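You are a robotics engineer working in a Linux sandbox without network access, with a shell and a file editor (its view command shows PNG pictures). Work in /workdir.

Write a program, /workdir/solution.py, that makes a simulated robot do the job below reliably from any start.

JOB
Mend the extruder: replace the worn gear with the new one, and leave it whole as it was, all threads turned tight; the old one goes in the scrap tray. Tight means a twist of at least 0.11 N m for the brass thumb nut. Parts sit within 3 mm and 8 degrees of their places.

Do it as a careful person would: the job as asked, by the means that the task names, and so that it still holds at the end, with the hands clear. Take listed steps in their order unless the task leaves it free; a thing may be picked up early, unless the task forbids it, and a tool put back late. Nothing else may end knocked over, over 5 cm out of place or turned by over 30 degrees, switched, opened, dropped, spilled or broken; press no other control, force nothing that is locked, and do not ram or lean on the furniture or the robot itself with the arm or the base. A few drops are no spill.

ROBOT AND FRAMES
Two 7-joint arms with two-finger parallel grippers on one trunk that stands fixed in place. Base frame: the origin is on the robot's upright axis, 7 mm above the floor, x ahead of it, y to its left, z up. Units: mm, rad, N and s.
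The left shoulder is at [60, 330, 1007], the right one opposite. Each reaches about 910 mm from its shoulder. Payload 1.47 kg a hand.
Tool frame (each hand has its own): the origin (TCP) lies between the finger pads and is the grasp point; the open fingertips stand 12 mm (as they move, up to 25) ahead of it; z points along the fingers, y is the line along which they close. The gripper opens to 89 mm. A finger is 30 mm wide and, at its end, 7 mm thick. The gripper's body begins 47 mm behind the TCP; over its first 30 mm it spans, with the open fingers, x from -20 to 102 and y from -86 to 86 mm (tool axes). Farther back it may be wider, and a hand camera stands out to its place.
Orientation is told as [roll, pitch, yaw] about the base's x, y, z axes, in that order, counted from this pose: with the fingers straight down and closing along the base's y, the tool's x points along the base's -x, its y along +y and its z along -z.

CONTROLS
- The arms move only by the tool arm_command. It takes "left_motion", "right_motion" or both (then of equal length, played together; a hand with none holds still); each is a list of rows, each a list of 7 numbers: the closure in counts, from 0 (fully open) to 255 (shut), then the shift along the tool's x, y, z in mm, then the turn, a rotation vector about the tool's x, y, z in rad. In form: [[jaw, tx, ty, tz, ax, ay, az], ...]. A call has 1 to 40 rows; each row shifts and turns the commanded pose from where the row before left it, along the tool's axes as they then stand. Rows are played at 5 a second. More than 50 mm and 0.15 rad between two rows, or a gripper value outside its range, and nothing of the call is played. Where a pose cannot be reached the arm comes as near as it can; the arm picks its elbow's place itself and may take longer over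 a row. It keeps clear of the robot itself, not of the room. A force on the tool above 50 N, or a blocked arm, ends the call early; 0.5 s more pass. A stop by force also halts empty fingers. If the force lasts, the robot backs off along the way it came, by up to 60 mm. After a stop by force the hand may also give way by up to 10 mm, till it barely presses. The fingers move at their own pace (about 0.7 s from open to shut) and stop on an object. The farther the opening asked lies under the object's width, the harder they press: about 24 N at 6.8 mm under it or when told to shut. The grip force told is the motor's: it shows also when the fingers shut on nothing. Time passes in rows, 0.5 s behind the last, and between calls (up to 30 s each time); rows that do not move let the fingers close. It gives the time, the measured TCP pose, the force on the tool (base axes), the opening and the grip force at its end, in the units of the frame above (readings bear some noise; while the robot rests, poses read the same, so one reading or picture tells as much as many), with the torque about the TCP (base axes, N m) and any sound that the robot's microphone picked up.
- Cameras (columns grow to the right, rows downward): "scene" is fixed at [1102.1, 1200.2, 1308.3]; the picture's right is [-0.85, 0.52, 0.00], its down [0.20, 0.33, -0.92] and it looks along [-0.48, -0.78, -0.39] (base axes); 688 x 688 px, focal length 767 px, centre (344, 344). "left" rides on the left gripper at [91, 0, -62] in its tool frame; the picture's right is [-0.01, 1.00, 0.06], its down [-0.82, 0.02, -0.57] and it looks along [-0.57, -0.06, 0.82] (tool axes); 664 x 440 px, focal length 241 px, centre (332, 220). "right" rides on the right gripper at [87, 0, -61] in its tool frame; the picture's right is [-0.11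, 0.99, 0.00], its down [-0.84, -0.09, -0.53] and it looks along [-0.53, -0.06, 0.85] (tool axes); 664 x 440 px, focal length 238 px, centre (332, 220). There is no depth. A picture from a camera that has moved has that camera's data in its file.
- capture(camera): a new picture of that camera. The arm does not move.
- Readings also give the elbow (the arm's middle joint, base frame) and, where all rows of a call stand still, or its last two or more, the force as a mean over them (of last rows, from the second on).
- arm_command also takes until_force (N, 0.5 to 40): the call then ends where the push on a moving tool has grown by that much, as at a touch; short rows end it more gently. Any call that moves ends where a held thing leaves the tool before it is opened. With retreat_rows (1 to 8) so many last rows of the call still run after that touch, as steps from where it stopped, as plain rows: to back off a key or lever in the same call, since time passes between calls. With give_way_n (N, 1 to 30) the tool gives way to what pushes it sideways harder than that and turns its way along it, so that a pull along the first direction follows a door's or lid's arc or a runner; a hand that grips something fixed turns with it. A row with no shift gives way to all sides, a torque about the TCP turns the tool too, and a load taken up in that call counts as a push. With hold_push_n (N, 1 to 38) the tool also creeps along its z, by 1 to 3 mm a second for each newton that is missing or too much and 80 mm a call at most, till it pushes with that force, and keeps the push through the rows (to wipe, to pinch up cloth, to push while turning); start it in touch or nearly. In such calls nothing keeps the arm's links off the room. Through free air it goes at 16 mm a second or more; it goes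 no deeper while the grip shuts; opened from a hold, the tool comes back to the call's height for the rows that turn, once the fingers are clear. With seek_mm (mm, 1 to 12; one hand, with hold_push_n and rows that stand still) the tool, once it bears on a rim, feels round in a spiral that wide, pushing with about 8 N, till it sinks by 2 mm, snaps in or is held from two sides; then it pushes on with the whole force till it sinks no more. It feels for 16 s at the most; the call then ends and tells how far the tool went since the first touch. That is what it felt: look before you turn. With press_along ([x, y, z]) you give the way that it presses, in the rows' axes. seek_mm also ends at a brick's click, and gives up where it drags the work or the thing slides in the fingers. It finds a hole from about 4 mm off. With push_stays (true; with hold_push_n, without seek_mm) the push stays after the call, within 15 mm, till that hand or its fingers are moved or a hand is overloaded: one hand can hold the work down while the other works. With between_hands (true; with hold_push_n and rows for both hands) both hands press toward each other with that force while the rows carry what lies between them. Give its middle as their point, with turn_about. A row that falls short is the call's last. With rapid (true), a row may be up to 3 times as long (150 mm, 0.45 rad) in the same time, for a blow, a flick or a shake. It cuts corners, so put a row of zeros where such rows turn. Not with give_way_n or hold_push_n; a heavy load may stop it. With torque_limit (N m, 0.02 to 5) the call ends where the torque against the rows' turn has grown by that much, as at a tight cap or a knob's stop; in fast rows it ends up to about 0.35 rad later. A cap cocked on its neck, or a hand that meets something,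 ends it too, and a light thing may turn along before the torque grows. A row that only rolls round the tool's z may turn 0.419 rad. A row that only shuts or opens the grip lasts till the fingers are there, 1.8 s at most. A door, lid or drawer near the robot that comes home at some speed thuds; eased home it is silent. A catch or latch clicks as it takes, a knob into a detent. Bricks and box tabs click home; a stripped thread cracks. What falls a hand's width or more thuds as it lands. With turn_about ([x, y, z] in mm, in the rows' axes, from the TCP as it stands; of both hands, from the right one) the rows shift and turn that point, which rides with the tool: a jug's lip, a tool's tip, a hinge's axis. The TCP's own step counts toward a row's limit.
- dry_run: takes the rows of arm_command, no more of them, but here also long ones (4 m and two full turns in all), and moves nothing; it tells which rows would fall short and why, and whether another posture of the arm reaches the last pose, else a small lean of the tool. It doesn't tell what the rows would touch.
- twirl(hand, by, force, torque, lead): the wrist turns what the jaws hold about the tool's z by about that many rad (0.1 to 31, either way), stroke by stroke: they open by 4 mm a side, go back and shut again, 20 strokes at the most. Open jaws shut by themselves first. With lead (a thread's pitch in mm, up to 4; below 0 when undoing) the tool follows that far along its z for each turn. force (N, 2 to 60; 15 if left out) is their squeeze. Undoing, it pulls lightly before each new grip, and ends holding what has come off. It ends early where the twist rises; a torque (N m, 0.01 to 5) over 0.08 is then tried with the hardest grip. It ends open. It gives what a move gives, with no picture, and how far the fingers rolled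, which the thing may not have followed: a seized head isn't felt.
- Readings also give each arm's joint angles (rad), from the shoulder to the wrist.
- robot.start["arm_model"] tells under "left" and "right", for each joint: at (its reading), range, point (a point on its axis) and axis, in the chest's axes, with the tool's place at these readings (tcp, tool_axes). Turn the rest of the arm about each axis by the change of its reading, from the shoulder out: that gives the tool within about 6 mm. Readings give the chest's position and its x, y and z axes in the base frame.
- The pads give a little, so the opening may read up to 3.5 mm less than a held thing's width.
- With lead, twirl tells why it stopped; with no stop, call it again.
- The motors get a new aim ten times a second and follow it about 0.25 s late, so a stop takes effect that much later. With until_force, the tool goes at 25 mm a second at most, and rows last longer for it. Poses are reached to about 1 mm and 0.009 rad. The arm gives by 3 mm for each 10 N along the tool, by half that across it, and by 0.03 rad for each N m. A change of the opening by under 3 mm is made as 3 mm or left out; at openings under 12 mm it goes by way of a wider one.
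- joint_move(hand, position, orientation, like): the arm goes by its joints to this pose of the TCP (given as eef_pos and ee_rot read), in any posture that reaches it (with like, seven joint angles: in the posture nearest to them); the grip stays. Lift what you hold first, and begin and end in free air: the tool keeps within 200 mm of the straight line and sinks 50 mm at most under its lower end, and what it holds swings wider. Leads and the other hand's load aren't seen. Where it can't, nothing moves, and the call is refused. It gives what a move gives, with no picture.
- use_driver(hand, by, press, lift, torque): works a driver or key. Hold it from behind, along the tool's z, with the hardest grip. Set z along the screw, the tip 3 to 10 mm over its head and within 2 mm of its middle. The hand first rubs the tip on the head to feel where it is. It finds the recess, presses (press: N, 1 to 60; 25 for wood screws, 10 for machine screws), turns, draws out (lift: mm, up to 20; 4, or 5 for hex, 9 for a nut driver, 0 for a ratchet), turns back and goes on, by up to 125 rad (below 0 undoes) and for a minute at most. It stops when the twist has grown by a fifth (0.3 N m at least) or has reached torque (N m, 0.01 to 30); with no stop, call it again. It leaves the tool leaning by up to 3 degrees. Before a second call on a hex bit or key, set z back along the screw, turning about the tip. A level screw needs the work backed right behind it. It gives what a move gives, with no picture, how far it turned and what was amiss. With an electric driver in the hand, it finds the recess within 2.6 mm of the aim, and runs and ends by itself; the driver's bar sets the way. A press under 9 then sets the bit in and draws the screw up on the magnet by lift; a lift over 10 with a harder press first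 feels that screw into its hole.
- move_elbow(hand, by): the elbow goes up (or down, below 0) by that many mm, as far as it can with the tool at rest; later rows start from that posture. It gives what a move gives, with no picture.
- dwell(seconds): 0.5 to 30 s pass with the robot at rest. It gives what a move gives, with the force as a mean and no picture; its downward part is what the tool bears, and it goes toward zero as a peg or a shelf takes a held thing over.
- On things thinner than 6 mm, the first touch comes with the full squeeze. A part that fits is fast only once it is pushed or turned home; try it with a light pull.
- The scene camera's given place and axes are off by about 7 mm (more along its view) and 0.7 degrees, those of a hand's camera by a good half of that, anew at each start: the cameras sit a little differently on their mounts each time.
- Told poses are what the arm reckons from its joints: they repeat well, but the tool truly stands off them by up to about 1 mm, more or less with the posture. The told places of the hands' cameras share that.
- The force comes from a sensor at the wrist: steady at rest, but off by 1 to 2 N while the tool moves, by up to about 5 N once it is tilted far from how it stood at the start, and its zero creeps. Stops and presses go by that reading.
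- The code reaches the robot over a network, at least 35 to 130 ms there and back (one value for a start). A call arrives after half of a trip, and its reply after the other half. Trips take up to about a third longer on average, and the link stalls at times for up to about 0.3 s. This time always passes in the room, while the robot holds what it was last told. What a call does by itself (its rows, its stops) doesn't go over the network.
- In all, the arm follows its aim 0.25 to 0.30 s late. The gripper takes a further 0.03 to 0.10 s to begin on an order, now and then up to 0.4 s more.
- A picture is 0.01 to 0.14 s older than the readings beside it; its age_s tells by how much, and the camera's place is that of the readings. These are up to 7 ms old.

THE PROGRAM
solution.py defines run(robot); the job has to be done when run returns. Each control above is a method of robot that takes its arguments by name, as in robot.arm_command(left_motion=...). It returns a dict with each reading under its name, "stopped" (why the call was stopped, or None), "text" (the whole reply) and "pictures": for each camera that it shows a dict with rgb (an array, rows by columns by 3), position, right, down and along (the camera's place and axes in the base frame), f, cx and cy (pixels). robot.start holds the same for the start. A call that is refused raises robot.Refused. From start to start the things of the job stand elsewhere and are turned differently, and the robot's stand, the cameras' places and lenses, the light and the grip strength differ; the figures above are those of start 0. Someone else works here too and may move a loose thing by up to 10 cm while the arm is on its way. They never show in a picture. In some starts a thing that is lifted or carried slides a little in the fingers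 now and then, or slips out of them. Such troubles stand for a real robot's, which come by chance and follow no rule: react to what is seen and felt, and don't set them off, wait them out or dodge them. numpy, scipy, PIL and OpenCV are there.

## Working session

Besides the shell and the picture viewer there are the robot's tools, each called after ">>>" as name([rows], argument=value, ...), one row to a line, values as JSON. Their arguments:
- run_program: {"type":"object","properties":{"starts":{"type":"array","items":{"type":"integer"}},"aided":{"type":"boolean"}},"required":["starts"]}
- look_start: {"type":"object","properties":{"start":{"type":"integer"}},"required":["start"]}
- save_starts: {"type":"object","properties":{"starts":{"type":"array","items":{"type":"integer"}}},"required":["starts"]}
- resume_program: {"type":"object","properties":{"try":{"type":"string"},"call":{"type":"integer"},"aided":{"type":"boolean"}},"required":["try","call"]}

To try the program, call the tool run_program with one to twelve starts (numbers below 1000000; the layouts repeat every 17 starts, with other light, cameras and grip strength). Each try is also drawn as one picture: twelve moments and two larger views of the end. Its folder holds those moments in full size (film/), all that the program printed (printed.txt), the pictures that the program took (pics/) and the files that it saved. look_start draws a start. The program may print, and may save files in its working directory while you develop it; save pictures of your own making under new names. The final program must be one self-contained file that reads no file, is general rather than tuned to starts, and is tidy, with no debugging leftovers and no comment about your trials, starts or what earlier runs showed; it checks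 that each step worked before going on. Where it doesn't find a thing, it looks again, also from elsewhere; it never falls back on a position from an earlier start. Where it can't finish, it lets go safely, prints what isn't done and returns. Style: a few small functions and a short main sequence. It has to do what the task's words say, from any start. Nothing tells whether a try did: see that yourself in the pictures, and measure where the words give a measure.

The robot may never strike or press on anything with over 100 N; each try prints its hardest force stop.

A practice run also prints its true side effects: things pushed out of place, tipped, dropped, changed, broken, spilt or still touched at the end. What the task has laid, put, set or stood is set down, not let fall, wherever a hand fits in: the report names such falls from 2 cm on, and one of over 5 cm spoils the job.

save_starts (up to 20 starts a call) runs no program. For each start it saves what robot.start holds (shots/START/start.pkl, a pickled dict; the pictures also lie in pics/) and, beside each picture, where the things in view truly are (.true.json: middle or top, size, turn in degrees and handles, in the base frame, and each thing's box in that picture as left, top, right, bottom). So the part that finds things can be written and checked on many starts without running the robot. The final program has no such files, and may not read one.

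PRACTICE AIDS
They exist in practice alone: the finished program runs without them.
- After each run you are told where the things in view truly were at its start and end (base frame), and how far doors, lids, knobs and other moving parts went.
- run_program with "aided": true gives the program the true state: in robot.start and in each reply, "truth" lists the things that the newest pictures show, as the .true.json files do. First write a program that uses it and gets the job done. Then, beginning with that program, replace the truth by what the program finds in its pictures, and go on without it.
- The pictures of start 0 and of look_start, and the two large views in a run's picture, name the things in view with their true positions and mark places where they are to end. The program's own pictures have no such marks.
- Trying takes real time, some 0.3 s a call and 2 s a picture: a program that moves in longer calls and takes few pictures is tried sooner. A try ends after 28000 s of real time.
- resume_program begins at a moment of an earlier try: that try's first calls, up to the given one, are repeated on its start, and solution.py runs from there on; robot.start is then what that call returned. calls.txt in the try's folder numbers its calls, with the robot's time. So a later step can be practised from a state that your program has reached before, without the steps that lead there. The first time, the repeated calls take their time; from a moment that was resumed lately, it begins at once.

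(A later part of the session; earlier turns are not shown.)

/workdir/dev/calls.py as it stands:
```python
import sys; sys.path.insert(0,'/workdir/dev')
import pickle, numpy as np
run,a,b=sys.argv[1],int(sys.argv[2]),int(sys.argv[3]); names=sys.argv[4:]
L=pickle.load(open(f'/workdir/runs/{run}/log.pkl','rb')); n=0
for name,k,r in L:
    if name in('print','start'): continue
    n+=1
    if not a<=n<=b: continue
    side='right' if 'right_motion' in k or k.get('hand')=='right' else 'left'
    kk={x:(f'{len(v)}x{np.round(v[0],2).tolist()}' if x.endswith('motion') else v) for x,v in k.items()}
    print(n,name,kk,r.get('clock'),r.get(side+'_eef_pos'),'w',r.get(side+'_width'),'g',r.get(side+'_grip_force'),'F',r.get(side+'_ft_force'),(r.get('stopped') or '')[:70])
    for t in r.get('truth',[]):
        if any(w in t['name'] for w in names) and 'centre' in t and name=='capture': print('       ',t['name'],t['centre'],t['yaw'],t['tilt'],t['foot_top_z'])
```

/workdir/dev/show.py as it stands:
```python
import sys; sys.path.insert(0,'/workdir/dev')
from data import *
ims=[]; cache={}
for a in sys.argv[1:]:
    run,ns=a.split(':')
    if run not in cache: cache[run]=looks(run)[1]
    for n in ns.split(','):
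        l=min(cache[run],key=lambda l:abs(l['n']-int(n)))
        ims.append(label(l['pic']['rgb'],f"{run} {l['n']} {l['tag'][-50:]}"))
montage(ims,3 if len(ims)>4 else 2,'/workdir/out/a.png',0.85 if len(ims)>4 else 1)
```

>>> run_program(starts=[300,301,302,303,304,305,306,307,308,309,310,263], aided=true)

```text
start 300: the program ran to its end; ended at 1167 s after 361 calls; force stops 0; side effects: none; picture: runs/028_start300/film.png
truly, at the start (base frame, mm): extruder middle [642.0, 342.0, 918.0], turned -18.0 degrees; new gear middle [663.0, 130.0, 878.0], turned 5.0 degrees; gear cover middle [642.0, 342.0, 932.0], turned -18.0 degrees; finned cooler middle [642.0, 342.0, 946.0], turned -18.0 degrees; cooling fan middle [642.0, 342.0, 957.0], turned -18.0 degrees; brass thumb nut middle [620.0, 330.0, 969.0], turned -173.0 degrees; brass thumb nut middle [665.0, 354.0, 969.0], turned -74.0 degrees; scrap tray top [700.0, -38.0, 871.0], turned -128.0 degrees; scrap tray middle [700.0, -38.0, 888.0], turned -128.0 degrees; spares tray middle [675.0, 129.0, 881.0], turned -82.0 degrees
truly, at the end (base frame, mm): extruder middle [640.0, 343.0, 918.0], turned -16.0 degrees; gear cover middle [640.0, 344.0, 932.0], turned -16.0 degrees; finned cooler middle [640.0, 344.0, 946.0], turned -16.0 degrees; cooling fan middle [640.0, 343.0, 957.0], turned -16.0 degrees; brass thumb nut middle [618.0, 330.0, 968.0], turned 131.0 degrees; brass thumb nut middle [663.0, 356.0, 968.0], turned 98.0 degrees; worn gear middle [682.0, -51.0, 878.0], turned -57.0 degrees; scrap tray top [700.0, -38.0, 871.0], turned -128.0 degrees
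truly, parts that move: reflow hot plate start key slides from 0 (shut) to 3 (open) mm: -0 at the start, -0 to -0 on the way, -0 at the end; brass wool slides from 0 (shut) to 10 (open) mm: -0 at the start, -0 to -0 on the way, -0 at the end; hot air gun trigger slides from 0 (shut) to 9 (open) mm: -0 at the start, -0 to -0 on the way, -0 at the end
[238] Trying again: the fan is no longer there.
[256] Trying again: the fan had to be moved clear.

start 301: the program ran to its end; ended at 1016 s after 348 calls; force stops 0; side effects: none; picture: runs/028_start301/film.png
truly, at the start (base frame, mm): extruder middle [621.0, 69.0, 921.0], turned -49.0 degrees; new gear middle [624.0, -247.0, 881.0], turned -154.0 degrees; gear cover middle [621.0, 69.0, 935.0], turned -49.0 degrees; finned cooler middle [621.0, 69.0, 949.0], turned -49.0 degrees; cooling fan middle [621.0, 69.0, 960.0], turned -49.0 degrees; brass thumb nut middle [595.0, 71.0, 972.0], turned -93.0 degrees; brass thumb nut middle [646.0, 68.0, 972.0], turned 108.0 degrees; scrap tray top [631.0, -90.0, 874.0], turned -74.0 degrees; scrap tray middle [631.0, -90.0, 890.0], turned -74.0 degrees; spares tray middle [627.0, -231.0, 884.0], turned -72.0 degrees
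truly, at the end (base frame, mm): extruder middle [621.0, 69.0, 921.0], turned -49.0 degrees; gear cover middle [622.0, 69.0, 935.0], turned -49.0 degrees; finned cooler middle [620.0, 70.0, 949.0], turned -49.0 degrees; cooling fan middle [621.0, 69.0, 960.0], turned -49.0 degrees; brass thumb nut middle [596.0, 71.0, 971.0], turned 132.0 degrees; brass thumb nut middle [647.0, 67.0, 971.0], turned 88.0 degrees; worn gear middle [627.0, -94.0, 881.0], turned 8.0 degrees; scrap tray top [632.0, -90.0, 874.0], turned -74.0 degrees; extruder leaflet middle [562.0, 612.0, 1011.0], turned -85.0 degrees; spares tray middle [627.0, -231.0, 884.0], turned -72.0 degrees
truly, parts that move: reflow hot plate start key slides from 0 (shut) to 3 (open) mm: -0 at the start, -0 to -0 on the way, -0 at the end; brass wool slides from 0 (shut) to 10 (open) mm: -0 at the start, -0 to -0 on the way, -0 at the end; hot air gun trigger slides from 0 (shut) to 9 (open) mm: -0 at the start, -0 to -0 on the way, -0 at the end

start 302: the program ran to its end; ended at 1138 s after 379 calls; force stops 0; side effects: none; picture: runs/028_start302/film.png
truly, at the start (base frame, mm): extruder middle [644.0, 309.0, 908.0], turned -177.0 degrees; new gear middle [624.0, 128.0, 867.0], turned 135.0 degrees; gear cover middle [644.0, 309.0, 922.0], turned -177.0 degrees; finned cooler middle [644.0, 309.0, 937.0], turned -177.0 degrees; cooling fan middle [644.0, 309.0, 948.0], turned -177.0 degrees; brass thumb nut middle [662.0, 329.0, 961.0], turned -62.0 degrees; brass thumb nut middle [627.0, 289.0, 961.0], turned -75.0 degrees; scrap tray top [621.0, -94.0, 859.0], turned -91.0 degrees; scrap tray middle [621.0, -94.0, 875.0], turned -91.0 degrees; spares tray middle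 [649.0, 113.0, 869.0], turned -58.0 degrees
truly, at the end (base frame, mm): extruder middle [636.0, 307.0, 908.0], turned -176.0 degrees; gear cover middle [637.0, 307.0, 922.0], turned -177.0 degrees; finned cooler middle [636.0, 306.0, 937.0], turned -176.0 degrees; cooling fan middle [636.0, 306.0, 948.0], turned -176.0 degrees; brass thumb nut middle [654.0, 326.0, 960.0], turned -98.0 degrees; brass thumb nut middle [619.0, 287.0, 960.0], turned 138.0 degrees; worn gear middle [620.0, -98.0, 867.0], turned -178.0 degrees; scrap tray top [621.0, -94.0, 859.0], turned -91.0 degrees
truly, parts that move: reflow hot plate start key slides from 0 (shut) to 3 (open) mm: -0 at the start, -0 to -0 on the way, -0 at the end; brass wool slides from 0 (shut) to 10 (open) mm: -0 at the start, -0 to -0 on the way, -0 at the end; hot air gun trigger slides from 0 (shut) to 9 (open) mm: -0 at the start, -0 to -0 on the way, -0 at the end
[178] Trying again: the new gear had to be moved clear.
[205] Trying again: the new gear did not go on.

start 303: the program ran to its end; ended at 1088 s after 335 calls; force stops 0; side effects: none; picture: runs/028_start303/film.png
truly, at the start (base frame, mm): extruder middle [546.0, 239.0, 911.0], turned -125.0 degrees; new gear middle [572.0, 6.0, 872.0], turned 75.0 degrees; gear cover middle [546.0, 239.0, 925.0], turned -125.0 degrees; finned cooler middle [546.0, 239.0, 939.0], turned -125.0 degrees; cooling fan middle [546.0, 239.0, 950.0], turned -125.0 degrees; brass thumb nut middle [541.0, 264.0, 961.0], turned -125.0 degrees; brass thumb nut middle [550.0, 214.0, 962.0], turned 126.0 degrees; scrap tray top [568.0, -164.0, 864.0], turned -104.0 degrees; spares tray middle [573.0, -16.0, 874.0], turned -103.0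 degrees; scrap tray middle [568.0, -164.0, 880.0], turned -104.0 degrees
truly, at the end (base frame, mm): extruder middle [539.0, 240.0, 911.0], turned -122.0 degrees; gear cover middle [539.0, 241.0, 925.0], turned -122.0 degrees; finned cooler middle [539.0, 241.0, 939.0], turned -122.0 degrees; cooling fan middle [538.0, 240.0, 950.0], turned -122.0 degrees; brass thumb nut middle [533.0, 265.0, 961.0], turned -55.0 degrees; brass thumb nut middle [545.0, 215.0, 961.0], turned -39.0 degrees; worn gear middle [570.0, -162.0, 872.0], turned -130.0 degrees; scrap tray top [568.0, -164.0, 864.0], turned -104.0 degrees; extruder leaflet middle [529.0, 705.0, 991.0], turned -89.0 degrees; scrap tray middle [568.0, -164.0, 880.0], turned -104.0 degrees
truly, parts that move: reflow hot plate start key slides from 0 (shut) to 3 (open) mm: -0 at the start, -0 to -0 on the way, -0 at the end; brass wool slides from 0 (shut) to 10 (open) mm: -0 at the start, -0 to -0 on the way, -0 at the end; hot air gun trigger slides from 0 (shut) to 9 (open) mm: -0 at the start, -0 to -0 on the way, -0 at the end

start 304: the program ran to its end; ended at 1164 s after 363 calls; force stops 0; side effects: none; picture: runs/028_start304/film.png
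truly, at the start (base frame, mm): extruder middle [694.0, 273.0, 912.0], turned -88.0 degrees; new gear middle [640.0, 65.0, 873.0], turned -102.0 degrees; gear cover middle [694.0, 273.0, 926.0], turned -88.0 degrees; finned cooler middle [694.0, 273.0, 940.0], turned -88.0 degrees; cooling fan middle [694.0, 273.0, 951.0], turned -88.0 degrees; brass thumb nut middle [676.0, 290.0, 963.0], turned 26.0 degrees; brass thumb nut middle [713.0, 255.0, 962.0], turned -88.0 degrees; scrap tray top [672.0, -191.0, 866.0], turned -104.0 degrees; spares tray middle [663.0, 58.0, 876.0], turned -85.0 degrees; scrap tray middle [672.0, -191.0, 882.0], turned -104.0 degrees
truly, at the end (base frame, mm): extruder middle [693.0, 274.0, 912.0], turned -88.0 degrees; gear cover middle [693.0, 274.0, 926.0], turned -88.0 degrees; finned cooler middle [693.0, 275.0, 940.0], turned -88.0 degrees; cooling fan middle [694.0, 274.0, 951.0], turned -89.0 degrees; brass thumb nut middle [675.0, 292.0, 962.0], turned 25.0 degrees; brass thumb nut middle [712.0, 257.0, 962.0], turned 53.0 degrees; worn gear middle [668.0, -192.0, 873.0], turned -129.0 degrees; scrap tray top [672.0, -191.0, 866.0], turned -104.0 degrees
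truly, parts that move: reflow hot plate start key slides from 0 (shut) to 3 (open) mm: -0 at the start, -0 to -0 on the way, -0 at the end; brass wool slides from 0 (shut) to 10 (open) mm: -0 at the start, -0 to -0 on the way, -0 at the end; hot air gun trigger slides from 0 (shut) to 9 (open) mm: -0 at the start, -0 to -0 on the way, -0 at the end
[105] Trying again: the cover slipped out of the fingers.
[236] Trying again: the cooler slipped out of the fingers.

start 305: the program ran to its end; ended at 1137 s after 337 calls; force stops 0; side effects: none; picture: runs/028_start305/film.png
truly, at the start (base frame, mm): extruder middle [651.0, 221.0, 909.0], turned -37.0 degrees; new gear middle [568.0, -196.0, 868.0], turned -71.0 degrees; gear cover middle [651.0, 221.0, 923.0], turned -37.0 degrees; finned cooler middle [651.0, 221.0, 937.0], turned -37.0 degrees; cooling fan middle [651.0, 221.0, 948.0], turned -37.0 degrees; brass thumb nut middle [625.0, 218.0, 960.0], turned -37.0 degrees; brass thumb nut middle [677.0, 225.0, 960.0], turned -37.0 degrees; scrap tray top [577.0, -30.0, 860.0], turned -110.0 degrees; scrap tray middle [577.0, -30.0, 876.0], turned -110.0 degrees; spares tray middle [566.0, -179.0, 871.0], turned -114.0 degrees; kit board middle [750.0, 9.0, 861.0], turned -131.0 degrees
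truly, at the end (base frame, mm): extruder middle [650.0, 223.0, 909.0], turned -37.0 degrees; gear cover middle [650.0, 222.0, 923.0], turned -37.0 degrees; finned cooler middle [650.0, 224.0, 937.0], turned -37.0 degrees; cooling fan middle [649.0, 223.0, 948.0], turned -37.0 degrees; brass thumb nut middle [624.0, 220.0, 960.0], turned 126.0 degrees; brass thumb nut middle [676.0, 227.0, 960.0], turned -43.0 degrees; worn gear middle [571.0, -28.0, 868.0], turned 175.0 degrees; scrap tray top [577.0, -30.0, 860.0], turned -110.0 degrees; spares tray middle [566.0, -179.0, 871.0], turned -114.0 degrees
truly, parts that move: reflow hot plate start key slides from 0 (shut) to 3 (open) mm: -0 at the start, -0 to -0 on the way, -0 at the end; brass wool slides from 0 (shut) to 10 (open) mm: -0 at the start, -0 to -0 on the way, -0 at the end; hot air gun trigger slides from 0 (shut) to 9 (open) mm: -0 at the start, -0 to -0 on the way, -0 at the end

start 306: the program ran to its end; ended at 1054 s after 332 calls; force stops 0; side effects: none; picture: runs/028_start306/film.png
truly, at the start (base frame, mm): extruder middle [623.0, 396.0, 907.0], turned -89.0 degrees; new gear middle [636.0, -90.0, 865.0], turned -30.0 degrees; gear cover middle [623.0, 396.0, 922.0], turned -89.0 degrees; finned cooler middle [623.0, 396.0, 936.0], turned -89.0 degrees; cooling fan middle [623.0, 396.0, 948.0], turned -89.0 degrees; brass thumb nut middle [604.0, 415.0, 961.0], turned 116.0 degrees; brass thumb nut middle [643.0, 378.0, 961.0], turned 53.0 degrees; scrap tray top [616.0, 90.0, 857.0], turned -101.0 degrees; extruder leaflet middle [600.0, 753.0, 989.0], turned -89.0 degrees; scrap tray middle [616.0, 90.0, 874.0], turned -101.0 degrees
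truly, at the end (base frame, mm): extruder middle [629.0, 399.0, 907.0], turned -93.0 degrees; gear cover middle [630.0, 400.0, 922.0], turned -93.0 degrees; finned cooler middle [630.0, 399.0, 936.0], turned -93.0 degrees; cooling fan middle [630.0, 399.0, 948.0], turned -93.0 degrees; brass thumb nut middle [611.0, 419.0, 960.0], turned 50.0 degrees; brass thumb nut middle [647.0, 379.0, 960.0], turned -69.0 degrees; worn gear middle [611.0, 89.0, 865.0], turned -174.0 degrees; scrap tray top [616.0, 89.0, 857.0], turned -101.0 degrees
truly, parts that move: reflow hot plate start key slides from 0 (shut) to 3 (open) mm: -0 at the start, -0 to -0 on the way, -0 at the end; brass wool slides from 0 (shut) to 10 (open) mm: -0 at the start, -0 to -0 on the way, -0 at the end; hot air gun trigger slides from 0 (shut) to 9 (open) mm: -0 at the start, -0 to -0 on the way, -0 at the end

start 307: the program ran to its end; ended at 1143 s after 339 calls; force stops 0; side effects: none; picture: runs/028_start307/film.png
truly, at the start (base frame, mm): extruder middle [573.0, 242.0, 922.0], turned -94.0 degrees; new gear middle [583.0, -117.0, 880.0], turned 140.0 degrees; gear cover middle [573.0, 242.0, 936.0], turned -94.0 degrees; finned cooler middle [573.0, 242.0, 951.0], turned -94.0 degrees; cooling fan middle [573.0, 242.0, 962.0], turned -94.0 degrees; brass thumb nut middle [556.0, 262.0, 974.0], turned -94.0 degrees; brass thumb nut middle [591.0, 221.0, 974.0], turned 66.0 degrees; scrap tray top [568.0, 60.0, 873.0], turned -96.0 degrees; spares tray middle [593.0, -93.0, 883.0], turned -78.0 degrees; scrap tray middle [568.0, 60.0, 889.0], turned -96.0 degrees
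truly, at the end (base frame, mm): extruder middle [571.0, 244.0, 922.0], turned -97.0 degrees; gear cover middle [571.0, 244.0, 936.0], turned -98.0 degrees; finned cooler middle [571.0, 244.0, 951.0], turned -97.0 degrees; cooling fan middle [571.0, 244.0, 962.0], turned -98.0 degrees; brass thumb nut middle [555.0, 265.0, 974.0], turned 23.0 degrees; brass thumb nut middle [588.0, 223.0, 974.0], turned -98.0 degrees; worn gear middle [562.0, 59.0, 880.0], turned 175.0 degrees; scrap tray top [568.0, 60.0, 873.0], turned -96.0 degrees
truly, parts that move: reflow hot plate start key slides from 0 (shut) to 3 (open) mm: -0 at the start, -0 to -0 on the way, -0 at the end; brass wool slides from 0 (shut) to 10 (open) mm: -0 at the start, -0 to -0 on the way, -0 at the end; hot air gun trigger slides from 0 (shut) to 9 (open) mm: -0 at the start, -0 to -0 on the way, -0 at the end
[146] Trying again: the new gear is no longer there.

start 308: the program ran to its end; ended at 1113 s after 370 calls; force stops 0; side effects: none; picture: runs/028_start308/film.png
truly, at the start (base frame, mm): extruder middle [701.0, 186.0, 917.0], turned -96.0 degrees; new gear middle [627.0, -235.0, 875.0], turned -88.0 degrees; gear cover middle [701.0, 186.0, 931.0], turned -96.0 degrees; finned cooler middle [701.0, 186.0, 946.0], turned -96.0 degrees; cooling fan middle [701.0, 186.0, 957.0], turned -96.0 degrees; brass thumb nut middle [685.0, 207.0, 969.0], turned -96.0 degrees; brass thumb nut middle [718.0, 166.0, 969.0], turned -34.0 degrees; scrap tray top [658.0, -53.0, 868.0], turned -81.0 degrees; scrap tray middle [658.0, -53.0, 885.0], turned -81.0 degrees; spares tray middle [641.0, -219.0, 878.0], turned -92.0 degrees
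truly, at the end (base frame, mm): extruder middle [682.0, 191.0, 917.0], turned -93.0 degrees; gear cover middle [682.0, 191.0, 931.0], turned -94.0 degrees; finned cooler middle [682.0, 191.0, 946.0], turned -93.0 degrees; cooling fan middle [682.0, 191.0, 957.0], turned -92.0 degrees; brass thumb nut middle [665.0, 210.0, 969.0], turned 12.0 degrees; brass thumb nut middle [700.0, 171.0, 969.0], turned -88.0 degrees; worn gear middle [665.0, -64.0, 876.0], turned -163.0 degrees; scrap tray top [658.0, -53.0, 868.0], turned -81.0 degrees
truly, parts that move: brass wool slides from 0 (shut) to 10 (open) mm: -0 at the start, -0 to -0 on the way, -0 at the end; reflow hot plate start key slides from 0 (shut) to 3 (open) mm: -0 at the start, -0 to -0 on the way, -0 at the end; hot air gun trigger slides from 0 (shut) to 9 (open) mm: -0 at the start, -0 to -0 on the way, -0 at the end

start 309: the program ran to its end; ended at 1194 s after 364 calls; force stops 0; side effects: none; picture: runs/028_start309/film.png
truly, at the start (base frame, mm): extruder middle [619.0, 115.0, 922.0], turned -105.0 degrees; new gear middle [543.0, -65.0, 881.0], turned -125.0 degrees; gear cover middle [619.0, 115.0, 936.0], turned -105.0 degrees; finned cooler middle [619.0, 115.0, 950.0], turned -105.0 degrees; cooling fan middle [619.0, 115.0, 961.0], turned -105.0 degrees; brass thumb nut middle [606.0, 137.0, 974.0], turned 142.0 degrees; brass thumb nut middle [632.0, 92.0, 973.0], turned 151.0 degrees; scrap tray top [599.0, -230.0, 874.0], turned -86.0 degrees; spares tray middle [568.0, -48.0, 885.0], turned -63.0 degrees; scrap tray middle [599.0, -230.0, 891.0], turned -86.0 degrees
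truly, at the end (base frame, mm): extruder middle [609.0, 119.0, 922.0], turned -106.0 degrees; gear cover middle [608.0, 119.0, 936.0], turned -106.0 degrees; finned cooler middle [608.0, 119.0, 950.0], turned -106.0 degrees; cooling fan middle [608.0, 119.0, 961.0], turned -106.0 degrees; brass thumb nut middle [596.0, 142.0, 973.0], turned -12.0 degrees; brass thumb nut middle [622.0, 96.0, 973.0], turned -105.0 degrees; worn gear middle [596.0, -232.0, 882.0], turned -137.0 degrees; scrap tray top [599.0, -230.0, 874.0], turned -86.0 degrees; extruder leaflet middle [612.0, 583.0, 1011.0], turned -89.0 degrees; scrap tray middle [599.0, -230.0, 891.0], turned -86.0 degrees
truly, parts that move: reflow hot plate start key slides from 0 (shut) to 3 (open) mm: -0 at the start, -0 to -0 on the way, -0 at the end; brass wool slides from 0 (shut) to 10 (open) mm: -0 at the start, -0 to -0 on the way, -0 at the end; hot air gun trigger slides from 0 (shut) to 9 (open) mm: -0 at the start, -0 to -0 on the way, -0 at the end
[176] Trying again: the new gear had to be moved clear.
[192] Trying again: the new gear slipped out of the fingers.

start 310: the program ran to its end; ended at 1240 s after 552 calls; force stops 0; side effects: none; picture: runs/028_start310/film.png
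truly, at the start (base frame, mm): extruder middle [617.0, 194.0, 915.0], turned 180.0 degrees; new gear middle [622.0, -88.0, 875.0], turned -28.0 degrees; gear cover middle [617.0, 194.0, 929.0], turned 180.0 degrees; finned cooler middle [617.0, 194.0, 942.0], turned 180.0 degrees; cooling fan middle [617.0, 194.0, 953.0], turned 180.0 degrees; brass thumb nut middle [635.0, 212.0, 965.0], turned -73.0 degrees; brass thumb nut middle [599.0, 176.0, 965.0], turned 104.0 degrees; scrap tray top [561.0, -288.0, 868.0], turned -86.0 degrees; spares tray middle [620.0, -99.0, 878.0], turned -87.0 degrees; scrap tray middle [561.0, -288.0, 885.0], turned -86.0 degrees
truly, at the end (base frame, mm): extruder middle [596.0, 208.0, 915.0], turned -172.0 degrees; gear cover middle [596.0, 209.0, 929.0], turned -172.0 degrees; finned cooler middle [596.0, 209.0, 942.0], turned -172.0 degrees; cooling fan middle [595.0, 208.0, 953.0], turned 8.0 degrees; brass thumb nut middle [611.0, 228.0, 964.0], turned -144.0 degrees; brass thumb nut middle [581.0, 188.0, 964.0], turned 145.0 degrees; worn gear middle [555.0, -290.0, 876.0], turned 129.0 degrees; scrap tray top [561.0, -288.0, 868.0], turned -86.0 degrees; scrap tray middle [561.0, -288.0, 885.0], turned -86.0 degrees; extruder leaflet middle [648.0, 578.0, 996.0], turned -93.0 degrees
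truly, parts that move: reflow hot plate start key slides from 0 (shut) to 3 (open) mm: -0 at the start, -0 to -0 on the way, -0 at the end; brass wool slides from 0 (shut) to 10 (open) mm: -0 at the start, -0 to -0 on the way, -0 at the end; hot air gun trigger slides from 0 (shut) to 9 (open) mm: -0 at the start, -0 to -0 on the way, -0 at the end; bench drawer marked pliers slides from 0 (shut) to 464 (open) mm: 0 at the start, 0 to 0 on the way, 0 at the end
[190] Trying again: the new gear slipped out of the fingers.
[266] Trying again: the fan is no longer there.
[284] Trying again: the fan had to be moved clear.
[298] Trying again: the fan slipped out of the fingers.
[310] Trying again: the fingers did not get down to the fan.
[324] Trying again: the fan slipped out of the fingers.
[338] Trying again: the fan slipped out of the fingers.
[353] Trying again: the fan slipped out of the fingers.
[367] Trying again: the fan slipped out of the fingers.
[381] Trying again: the fan slipped out of the fingers.
[395] Trying again: the fan slipped out of the fingers.
[410] Trying again: the fan slipped out of the fingers.
[426] Trying again: the fan slipped out of the fingers.
[444] Trying again: the fan had to be moved clear.
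[460] Trying again: the extruder has been moved.

start 263: the program ran to its end; ended at 1126 s after 341 calls; force stops 0; side effects: none; picture: runs/028_start263/film.png
truly, at the start (base frame, mm): extruder middle [612.0, 165.0, 908.0], turned -145.0 degrees; new gear middle [572.0, -13.0, 867.0], turned -118.0 degrees; gear cover middle [612.0, 165.0, 922.0], turned -145.0 degrees; finned cooler middle [612.0, 165.0, 936.0], turned -145.0 degrees; cooling fan middle [612.0, 165.0, 947.0], turned -145.0 degrees; brass thumb nut middle [616.0, 190.0, 959.0], turned 111.0 degrees; brass thumb nut middle [607.0, 139.0, 959.0], turned -145.0 degrees; scrap tray top [557.0, -180.0, 859.0], turned -83.0 degrees; scrap tray middle [557.0, -180.0, 874.0], turned -83.0 degrees; spares tray middle [593.0, 1.0, 870.0], turned -93.0 degrees
truly, at the end (base frame, mm): extruder middle [610.0, 164.0, 908.0], turned -145.0 degrees; gear cover middle [610.0, 165.0, 922.0], turned -145.0 degrees; finned cooler middle [610.0, 164.0, 936.0], turned -144.0 degrees; cooling fan middle [610.0, 165.0, 947.0], turned -145.0 degrees; brass thumb nut middle [615.0, 190.0, 959.0], turned 52.0 degrees; brass thumb nut middle [606.0, 138.0, 959.0], turned 2.0 degrees; worn gear middle [550.0, -185.0, 867.0], turned 168.0 degrees; scrap tray top [557.0, -180.0, 859.0], turned -83.0 degrees; scrap tray middle [557.0, -180.0, 874.0], turned -83.0 degrees; extruder leaflet middle [576.0, 726.0, 982.0], turned -88.0 degrees
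truly, parts that move: reflow hot plate start key slides from 0 (shut) to 3 (open) mm: -0 at the start, -0 to -0 on the way, -0 at the end; brass wool slides from 0 (shut) to 10 (open) mm: -0 at the start, -0 to -0 on the way, -0 at the end; hot air gun trigger slides from 0 (shut) to 9 (open) mm: -0 at the start, -0 to -0 on the way, -0 at the end
```

```bash
cd /workdir && python3 dev/calls.py 028_start310 280 340 fan | cut -c1-210 | grep -v dwell; grep -E "^\[(30[0-9]|31[0-9]|32[0-9])\]" runs/028_start310/trace.txt | grep -v '>'; python3 dev/show.py 028_start310:266,280,288,302,307,315,320,335,440
```

```text
280 arm_command {'left_motion': '4x[255.0, 0.06, -0.0, -31.78, -0.0, -0.0, 0.0]'} 658.8 [507.3, 118.6, 1017.7] w 46.8 g 27.8 F [0.1, 0.1, -1.0] 
281 arm_command {'left_motion': '2x[255.0, 14.43, -17.62, -0.05, 0.0, 0.0, -0.02]'} 659.8 [543.9, 91.8, 1018.0] w 46.8 g 27.9 F [0.1, 0.3, -0.4] 
282 arm_command {'left_motion': '31x[255.0, 0.0, -0.0, 4.4, 0.0, 0.0, -0.0]', 'until_force': 3} 666.6 [545.1, 91.9, 890.3] w 46.8 g 27.9 F [0.4, 0.5, 0.5] stopped in row 31 (left hand): the force on the tool ch
283 arm_command {'left_motion': '1x[69.0, 0.0, 0.0, 0.0, 0.0, 0.0, 0.0]'} 667.7 [545.0, 92.0, 890.3] w 64.8 g 0.1 F [0.2, 0.4, 0.1] 
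284 arm_command {'left_motion': '4x[69.0, -0.06, 0.03, -31.8, 0.0, 0.0, -0.0]'} 669.1 [544.1, 91.8, 1016.9] w 64.8 g 0.1 F [0.2, 0.4, -0.9] 
285 arm_command {'left_motion': '1x[55.0, 0.0, 0.0, 0.0, 0.0, 0.0, 0.0]'} 670.0 [544.2, 91.8, 1017.7] w 69.9 g 0.0 F [-0.1, 0.3, -0.1] 
286 arm_command {'left_motion': '1x[55.0, 0.01, -0.72, -0.05, -0.0, -0.0, -0.0]'} 670.8 [545.0, 92.5, 1017.6] w 69.9 g 0.1 F [0.1, 0.4, -0.3] 
288 capture {'camera': 'left'} None None w None g None F None 
        cooling fan [544.0, 101.0, 869.0] -174.0 0 [864.0, 875.0]
289 arm_command {'left_motion': '1x[55.0, -8.57, -0.28, 0.11, -0.0, -0.0, -0.0]'} 672.9 [544.1, 101.0, 1017.3] w 69.9 g 0.1 F [-0.1, -0.1, -0.2] 
290 arm_command {'left_motion': '1x[69.0, 0.0, 0.0, 0.0, 0.0, 0.0, 0.0]'} 673.9 [544.1, 100.9, 1017.3] w 64.8 g 0.1 F [-0.1, 0.3, -0.3] 
291 arm_command {'left_motion': '20x[69.0, -0.01, 0.01, 4.36, -0.0, -0.0, -0.0]', 'until_force': 6} 678.5 [544.1, 100.9, 929.5] w 64.8 g 0.0 F [-0.3, 0.4, -0.2] 
293 capture {'camera': 'left'} None None w None g None F None 
        cooling fan [544.0, 101.0, 869.0] -174.0 0 [864.0, 875.0]
294 arm_command {'left_motion': '1x[69.0, -0.34, -0.16, 6.0, 0.0, 0.0, -0.0]'} 680.5 [544.3, 101.0, 923.1] w 64.8 g 0.1 F [0.2, 0.2, -0.4] 
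295 arm_command {'left_motion': '8x[69.0, -0.0, -0.01, 4.15, 0.0, -0.0, 0.0]', 'until_force': 3} 682.6 [544.5, 101.0, 890.1] w 64.8 g 0.0 F [0.3, 0.6, -0.2] 
296 arm_command {'left_motion': '1x[255.0, 0.0, 0.0, 0.0, 0.0, 0.0, 0.0]'} 684.1 [544.5, 101.3, 890.1] w 46.8 g 27.6 F [0.0, 0.6, -0.3] 
297 arm_command {'left_motion': '4x[255.0, 0.1, 0.13, -31.85, 0.0, -0.0, 0.0]'} 685.6 [543.1, 101.0, 1017.9] w 46.8 g 28.2 F [-0.1, 0.2, -0.2] 
298 arm_command {'left_motion': '4x[255.0, -21.17, -19.82, 0.11, -0.0, 0.0, 0.03]'} 687.2 [613.9, 193.6, 1017.5] w 13.2 g 3.4 F [0.1, 0.2, -0.6] stopped in row 4 (left hand): the held thing left the tool; the c
299 arm_command {'left_motion': '1x[187.0, 0.0, 0.0, 0.0, 0.0, 0.0, 0.0]'} 688.4 [613.9, 193.7, 1017.6] w 24.0 g 0.1 F [0.0, 0.2, -0.4] 
300 arm_command {'left_motion': '1x[55.0, 0.0, 0.0, 0.0, 0.0, 0.0, 0.0]'} 689.6 [613.9, 193.6, 1017.6] w 69.9 g 0.0 F [0.0, 0.1, -0.2] 
301 arm_command {'left_motion': '1x[55.0, 0.02, -0.0, 0.07, 0.0, -0.0, 0.0]'} 690.3 [613.9, 193.6, 1017.6] w 69.9 g 0.0 F [-0.1, 0.3, -0.4] 
303 capture {'camera': 'left'} None None w None g None F None 
        cooling fan [600.0, 207.0, 953.0] -176.0 0 [948.0, 958.0]
304 arm_command {'left_motion': '1x[55.0, -12.65, 13.4, 0.09, 0.0, 0.0, -0.06]'} 692.7 [600.4, 207.2, 1016.4] w 69.9 g 0.1 F [0.1, 0.2, -0.2] 
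305 arm_command {'left_motion': '1x[69.0, 0.0, 0.0, 0.0, 0.0, 0.0, 0.0]'} 693.6 [600.1, 206.3, 1017.0] w 64.8 g 0.0 F [0.1, 0.3, -0.3] 
306 arm_command {'left_motion': '1x[69.0, 0.0, -0.0, 2.88, 0.0, 0.0, -0.0]', 'until_force': 6} 694.4 [600.5, 206.3, 1014.7] w 64.8 g 0.1 F [-0.1, 0.6, -0.2] 
308 capture {'camera': 'left'} None None w None g None F None 
        cooling fan [600.0, 207.0, 953.0] -176.0 0 [948.0, 958.0]
309 arm_command {'left_motion': '1x[69.0, 0.33, -0.07, 6.0, 0.0, 0.0, -0.0]'} 696.7 [600.7, 206.2, 1008.4] w 64.8 g 0.1 F [-0.1, 0.5, -0.2] 
310 arm_command {'left_motion': '8x[69.0, 0.0, -0.0, 4.3, 0.0, 0.0, -0.0]', 'until_force': 3} 698.9 [601.7, 206.2, 983.0] w 65.1 g 1.0 F [2.5, 0.6, -1.0] stopped in row 8 (left hand): the force on the tool chan
311 arm_command {'left_motion': '1x[69.0, 0.0, -0.17, -34.5, -0.01, -0.0, -0.0]'} 699.9 [600.7, 206.0, 1018.1] w 64.8 g 0.0 F [0.5, 0.5, -0.7] 
312 arm_command {'left_motion': '1x[55.0, 0.0, 0.0, 0.0, 0.0, 0.0, 0.0]'} 700.9 [600.7, 206.2, 1017.6] w 69.9 g 0.1 F [0.2, 0.2, -0.4] 
313 arm_command {'left_motion': '13x[55.0, 0.01, 0.03, 0.02, -0.0, -0.0, -0.12]'} 704.1 [600.8, 205.8, 1017.5] w 69.9 g 0.0 F [0.0, 0.4, -0.4] 
315 capture {'camera': 'left'} None None w None g None F None 
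        cooling fan [599.0, 207.0, 953.0] -176.0 0 [948.0, 958.0]
316 arm_command {'left_motion': '1x[55.0, -1.23, -0.5, -0.0, 0.0, 0.0, -0.01]'} 706.6 [599.3, 206.5, 1017.5] w 69.9 g 0.1 F [0.1, 0.3, -0.4] 
317 arm_command {'left_motion': '1x[69.0, 0.0, 0.0, 0.0, 0.0, 0.0, 0.0]'} 707.6 [599.4, 206.5, 1017.5] w 64.8 g 0.1 F [0.2, 0.1, -0.4] 
318 arm_command {'left_motion': '1x[69.0, 0.0, -0.01, 3.41, 0.0, 0.0, -0.0]', 'until_force': 6} 708.3 [599.2, 206.6, 1014.4] w 64.8 g 0.0 F [-0.1, 0.3, -0.4] 
320 capture {'camera': 'left'} None None w None g None F None 
        cooling fan [599.0, 207.0, 953.0] -176.0 0 [948.0, 958.0]
321 arm_command {'left_motion': '1x[69.0, 0.18, 0.13, 6.0, 0.0, -0.0, 0.0]'} 710.5 [599.7, 206.3, 1008.9] w 64.8 g 0.1 F [0.1, 0.4, -0.2] 
322 arm_command {'left_motion': '8x[69.0, 0.01, 0.01, 4.32, -0.0, 0.0, 0.0]', 'until_force': 3} 712.6 [600.0, 206.9, 974.2] w 64.8 g 0.1 F [-0.3, 0.3, -0.2] 
323 arm_command {'left_motion': '1x[255.0, 0.0, 0.0, 0.0, 0.0, 0.0, 0.0]'} 718.2 [599.2, 201.0, 976.0] w 50.4 g 28.0 F [-1.4, -5.6, 1.9] 
324 arm_command {'left_motion': '2x[255.0, 0.06, 0.06, -20.75, 0.0, -0.0, 0.0]'} 719.6 [599.6, 206.7, 1015.6] w 0.0 g 23.0 F [0.0, 0.1, -0.5] 
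325 arm_command {'left_motion': '1x[224.0, 0.0, 0.0, 0.0, 0.0, 0.0, 0.0]'} 720.6 [599.5, 206.7, 1015.5] w 10.8 g 0.0 F [0.1, -0.1, -0.3] 
326 arm_command {'left_motion': '1x[55.0, 0.0, 0.0, 0.0, 0.0, 0.0, 0.0]'} 721.8 [599.5, 206.7, 1015.5] w 69.9 g 0.0 F [-0.1, -0.2, -0.4] 
327 arm_command {'left_motion': '13x[55.0, 0.01, -0.05, -0.13, -0.0, 0.0, 0.12]'} 725.0 [599.8, 206.9, 1016.9] w 69.9 g 0.0 F [0.0, 0.0, -0.3] 
329 capture {'camera': 'left'} None None w None g None F None 
        cooling fan [602.0, 208.0, 953.0] -179.0 0 [948.0, 958.0]
330 arm_command {'left_motion': '1x[55.0, -0.48, -3.06, -0.4, -0.0, 0.0, 0.06]'} 727.4 [603.1, 207.8, 1017.0] w 69.9 g 0.1 F [-0.1, 0.2, -0.4] 
331 arm_command {'left_motion': '1x[69.0, 0.0, 0.0, 0.0, 0.0, 0.0, 0.0]'} 728.3 [603.1, 207.7, 1017.1] w 64.8 g 0.0 F [-0.1, 0.3, -0.5] 
332 arm_command {'left_motion': '1x[69.0, 0.0, 0.01, 3.08, -0.0, 0.0, 0.0]', 'until_force': 6} 729.1 [603.0, 207.7, 1014.2] w 64.8 g 0.0 F [0.1, 0.2, -0.3] 
334 capture {'camera': 'left'} None None w None g None F None 
        cooling fan [602.0, 208.0, 953.0] -179.0 0 [948.0, 958.0]
335 arm_command {'left_motion': '1x[69.0, 0.73, 0.26, 6.0, -0.0, 0.0, 0.0]'} 731.2 [602.6, 206.9, 1008.6] w 64.8 g 0.0 F [0.0, 0.1, -0.5] 
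336 arm_command {'left_motion': '8x[69.0, 0.0, 0.01, 4.3, -0.0, 0.0, 0.0]', 'until_force': 3} 733.4 [602.7, 207.1, 974.0] w 64.8 g 0.0 F [0.0, 0.2, -0.3] 
337 arm_command {'left_motion': '1x[255.0, 0.0, 0.0, 0.0, 0.0, 0.0, 0.0]'} 739.0 [604.9, 208.4, 975.5] w 50.4 g 27.8 F [5.0, 1.7, -0.6] 
338 arm_command {'left_motion': '2x[255.0, -0.04, 0.0, -21.0, 0.0, 0.0, -0.0]'} 740.4 [602.7, 206.7, 1016.2] w 0.0 g 22.8 F [0.1, 0.3, -0.4] 
339 arm_command {'left_motion': '1x[224.0, 0.0, 0.0, 0.0, 0.0, 0.0, 0.0]'} 741.4 [602.7, 206.7, 1016.1] w 10.8 g 0.1 F [0.0, 0.5, -0.5] 
340 arm_command {'left_motion': '1x[55.0, 0.0, 0.0, 0.0, 0.0, 0.0, 0.0]'} 742.5 [602.7, 206.7, 1016.1] w 69.9 g 0.1 F [0.2, 0.3, -0.6] 
[300] < best_grip:left:fan 1.57 -9
[303]    find fan True [649.9 160.4] w 47.1 m 0.42 err [ 49.9 -46.6] dz -76.6 yaw -4.0 tilt 0
[303]    find fan True [649.9 160.4] w 47.1 m 0.42 err [ 49.9 -46.6] dz -76.6 yaw -4.0 tilt 0
[303]    find fan True [600.5 206.2] w 47.1 m 0.84 err [ 0.5 -0.8] dz -0.3 yaw -0.3 tilt 0
[303]    find fan True [605.9 189.8] w 47.1 m 0.54 err [  5.9 -17.2] dz 16.7 yaw -0.5 tilt 0
[303] < best_grip:left:fan 1.63 0
[308]    find fan False [600.5 206.2] w 47.1 m 0.00 err [ 0.5 -0.8] dz -76.6 yaw -0.3 tilt 0
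[308]    find fan True [600.6 206. ] w 47.1 m 0.76 err [ 0.6 -1. ] dz -0.3 yaw -0.3 tilt 0
[308]    find fan True [605.  190.9] w 47.1 m 0.48 err [  5.  -16.1] dz 16.7 yaw -0.5 tilt 0
[310]    met 8.9 short of aim
[310] Trying again: the fingers did not get down to the fan.
[312] < best_grip:left:fan 3.21 0
[315]    find fan True [652.9 169.4] w 47.1 m 0.51 err [ 53.9 -37.6] dz -76.6 yaw -3.5 tilt 0
[315]    find fan True [652.8 169.4] w 47.1 m 0.52 err [ 53.8 -37.6] dz -76.6 yaw -3.5 tilt 0
[315]    find fan True [599.5 206.5] w 47.1 m 0.77 err [ 0.5 -0.5] dz -0.3 yaw 0.3 tilt 0
[315]    find fan False [600.6 206. ] w 47.1 m 0.04 err [ 1.6 -1. ] dz 16.7 yaw -0.3 tilt 0
[315] < best_grip:left:fan 3.22 0
[320]    find fan False [599.5 206.5] w 47.1 m 0.00 err [ 0.5 -0.5] dz -76.6 yaw 0.3 tilt 0
[320]    find fan True [599.4 206.5] w 47.1 m 0.73 err [ 0.4 -0.5] dz -0.3 yaw 0.2 tilt 0
[320]    find fan True [615.  204.5] w 47.1 m 0.55 err [16.  -2.5] dz 16.7 yaw 0.3 tilt 0
[324] Trying again: the fan slipped out of the fingers.
[326] < best_grip:left:fan -4.64 0
[329]    find fan True [574.4 171.7] w 47.1 m 0.50 err [-27.6 -36.3] dz -76.6 yaw -5.1 tilt 0
[329]    find fan True [574.4 171.7] w 47.1 m 0.50 err [-27.6 -36.3] dz -76.6 yaw -5.1 tilt 0
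[329]    find fan True [602.8 207.5] w 47.1 m 0.73 err [ 0.8 -0.5] dz -0.3 yaw -0.1 tilt 0
[329]    find fan True [606.7 192.4] w 47.1 m 0.55 err [  4.7 -15.6] dz 16.7 yaw -0.5 tilt 0
[329] < best_grip:left:fan -4.7 0
```

View /workdir/out/a.png

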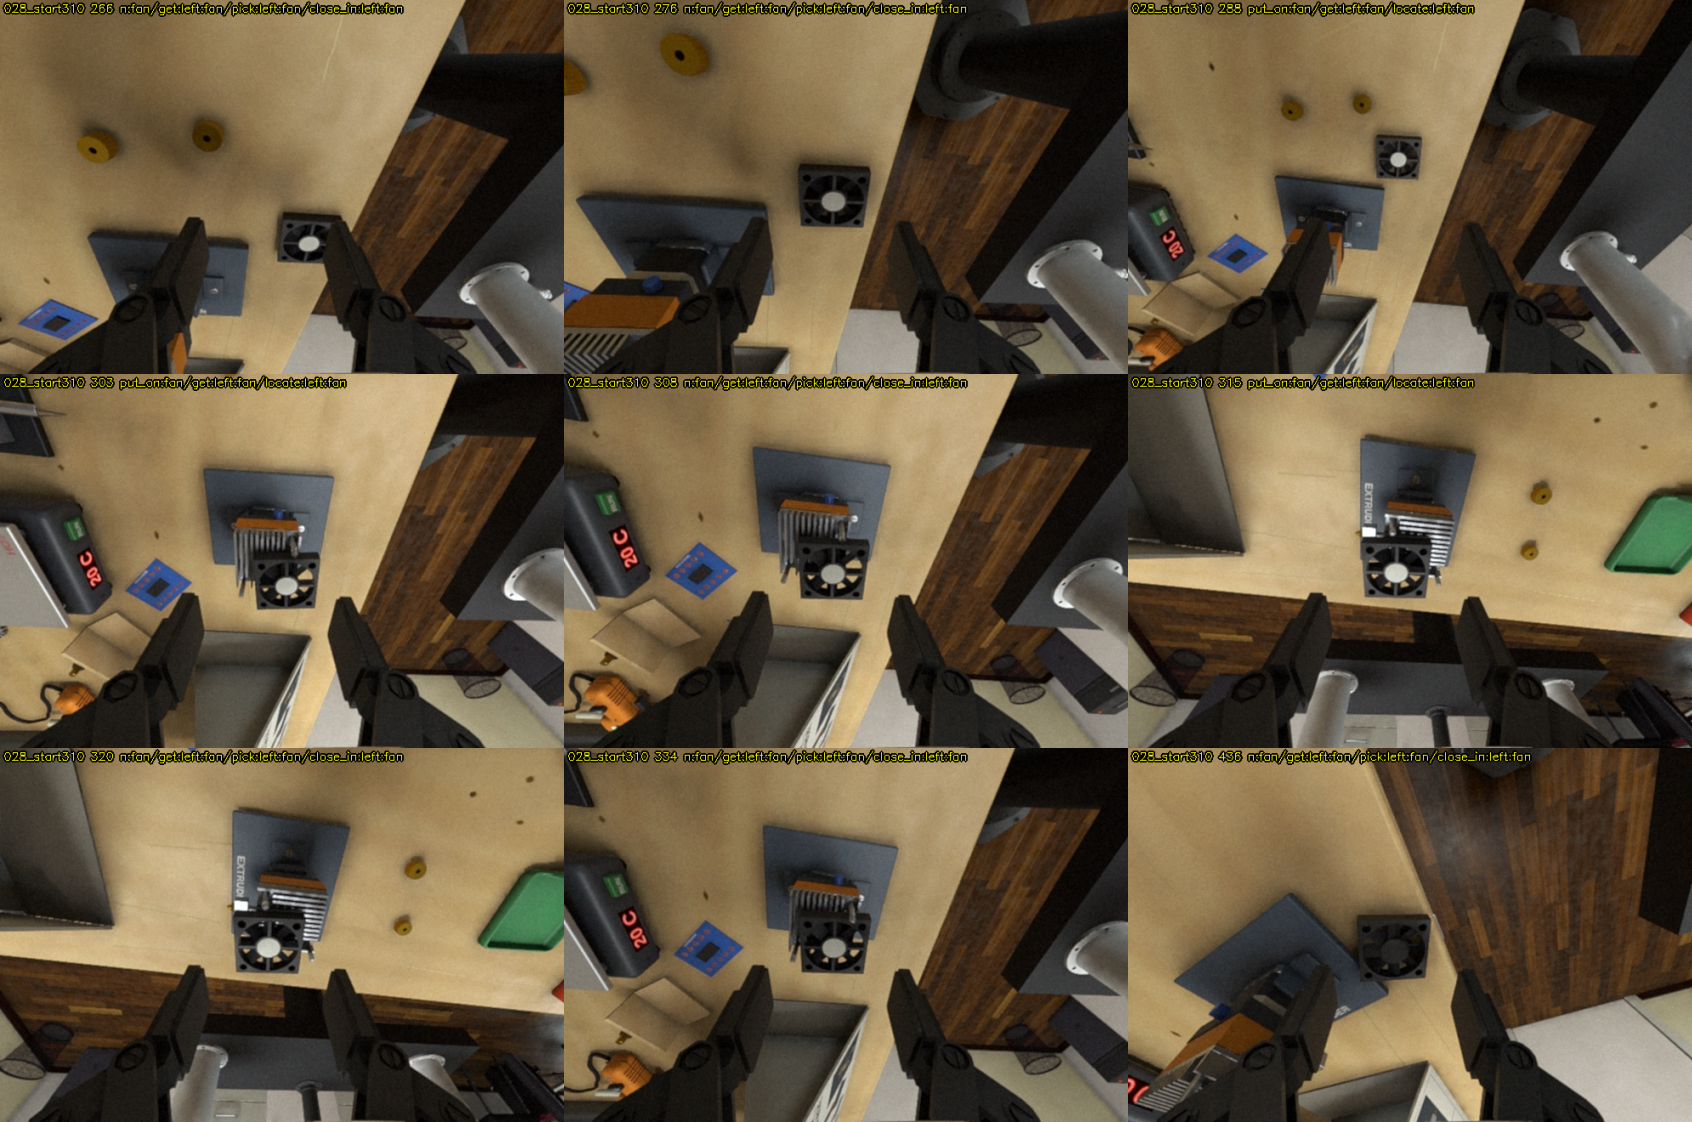

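```bash
cd /workdir && python3 dev/calls.py 028_start302 186 201 "new gear" extruder | cut -c1-250 | grep -v dwell; grep -E "^\[(18[6-9]|19[0-9]|20[0-9]|21[0-9]|22[0-9])\]" runs/028_start302/trace.txt | grep -v '>'
```

```text
186 arm_command {'left_motion': '19x[180.0, 0.01, 0.0, 4.47, -0.0, 0.0, 0.0]', 'until_force': 6} 565.5 [645.0, 119.8, 927.9] w 25.7 g 0.1 F [0.0, -0.8, -0.2] 
188 capture {'camera': 'left'} None None w None g None F None 
        extruder [644.0, 309.0, 908.0] -177.0 0 [855.0, 961.0]
        new gear [646.0, 120.0, 867.0] 135.0 0 [859.0, 874.0]
189 arm_command {'left_motion': '1x[180.0, -0.29, 0.42, 6.0, 0.0, 0.0, 0.0]'} 567.5 [644.3, 119.8, 921.2] w 25.7 g 0.0 F [0.3, -0.8, -0.2] 
190 arm_command {'left_motion': '8x[180.0, 0.0, 0.0, 4.16, -0.0, 0.0, 0.0]', 'until_force': 3} 569.7 [644.2, 120.1, 887.8] w 25.7 g 0.0 F [0.0, -0.8, -0.4] 
191 arm_command {'left_motion': '1x[255.0, 0.0, 0.0, 0.0, 0.0, 0.0, 0.0]'} 570.7 [645.3, 119.8, 888.5] w 14.4 g 28.2 F [0.1, -0.8, 0.3] 
192 arm_command {'left_motion': '4x[255.0, -0.06, 0.0, -31.07, 0.0, 0.0, -0.0]'} 572.2 [643.8, 120.4, 1012.7] w 14.4 g 27.8 F [0.4, -0.9, -0.5] 
193 arm_command {'left_motion': '9x[255.0, -18.35, -10.11, -0.06, -0.0, -0.0, -0.12]'} 574.6 [640.9, 309.5, 1011.7] w 14.4 g 27.9 F [0.3, -0.8, -0.4] 
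195 capture {'camera': 'left'} None None w None g None F None 
        extruder [644.0, 309.0, 908.0] -177.0 0 [855.0, 961.0]
        new gear [641.0, 309.0, 991.0] -161.0 1 [983.0, 998.0]
196 arm_command {'left_motion': '1x[255.0, 0.34, 0.46, 8.73, -0.0, -0.0, 0.0]'} 576.6 [641.0, 308.3, 1003.5] w 14.4 g 28.2 F [0.2, -0.8, -0.5] 
197 arm_command {'left_motion': '1x[255.0, 0.28, -0.16, -0.1, 0.0, 0.0, 0.0]'} 577.4 [642.1, 308.5, 1003.5] w 14.4 g 27.6 F [0.6, -0.8, -0.5] 
198 arm_command {'left_motion': '15x[255.0, 0.0, 0.0, 4.33, 0.0, 0.0, -0.0]', 'until_force': 4.0} 580.6 [642.5, 308.5, 957.3] w 14.4 g 27.5 F [1.2, -0.7, -0.2] stopped in row 13 (left hand): the force on the tool changed by as muc
199 arm_command {'left_motion': '3x[255.0, 0.0, 0.0, 0.0, 0.0, 0.0, 0.0]', 'hold_push_n': 8, 'seek_mm': 6} 599.0 [639.0, 306.9, 939.6] w 14.4 g 27.5 F [5.7, -2.3, 6.5] 
200 arm_command {'left_motion': '3x[255.0, 0.29, 0.05, -24.4, 0.0, -0.01, 0.0]'} 600.2 [636.9, 307.9, 1006.9] w 14.4 g 27.7 F [0.5, -0.7, -0.8] 
201 arm_command {'left_motion': '1x[255.0, -0.02, 0.0, -2.95, 0.0, 0.01, -0.0]'} 601.0 [636.6, 308.4, 1010.6] w 14.4 g 27.7 F [0.4, -0.9, -0.6] 
[188]    find new gear True [644.5 119.8] w 14.7 m 0.98 err [-1.5 -0.2] dz -0.7 yaw 0.0 tilt 0
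[188]    find new gear True [644.5 119.8] w 14.7 m 0.98 err [-1.5 -0.2] dz -0.7 yaw 0.0 tilt 0
[195]    find extruder True [641.5 308.6] w 127.4 m 0.83 err [-2.5 -0.4] dz -0.2 yaw 0.2 tilt 0
[198]    met 18.7 short of aim
[199]   KEY the left tool went since the first touch [-3.9, -1.9, -3.9]
[200] < free_spot:new gear [696. 204.] -3.85
[203]    met 5.2 short of aim
[205] Trying again: the new gear did not go on.
[206] < best_grip:left:new gear 6.89 0
[209]    find spares tray True [650.8 114.6] w 92.7 m 0.48 err [1.8 1.6] dz 13.8 yaw 0.3 tilt 0
[209]    find new gear True [696.1 204. ] w 14.7 m 0.84 err [-0.9 -1. ] dz -0.2 yaw 0.0 tilt 0
[209]    find new gear True [696.1 204. ] w 14.7 m 0.84 err [-0.9 -1. ] dz -0.2 yaw 0.0 tilt 0
[209] < best_grip:left:new gear 6.76 0
[214]    find new gear True [695.8 204.4] w 14.7 m 0.82 err [-1.2 -0.6] dz -0.2 yaw 0.0 tilt 0
[214]    find new gear True [695.8 204.4] w 14.7 m 0.82 err [-1.2 -0.6] dz -0.2 yaw 0.0 tilt 0
[221]    find extruder True [635.9 306.6] w 127.4 m 0.68 err [-3.1 -0.4] dz -0.2 yaw -0.3 tilt 0
[223]    met 19.4 short of aim
[224]   KEY the left tool went since the first touch [1.2, 0.0, -14.0]
[224]   STOP stopped in row 3 (left hand): it sank and bears again, or is held from two sides; the commanded pose is now the measured one
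[228] < best_grip:left:cover -5.78 0
```

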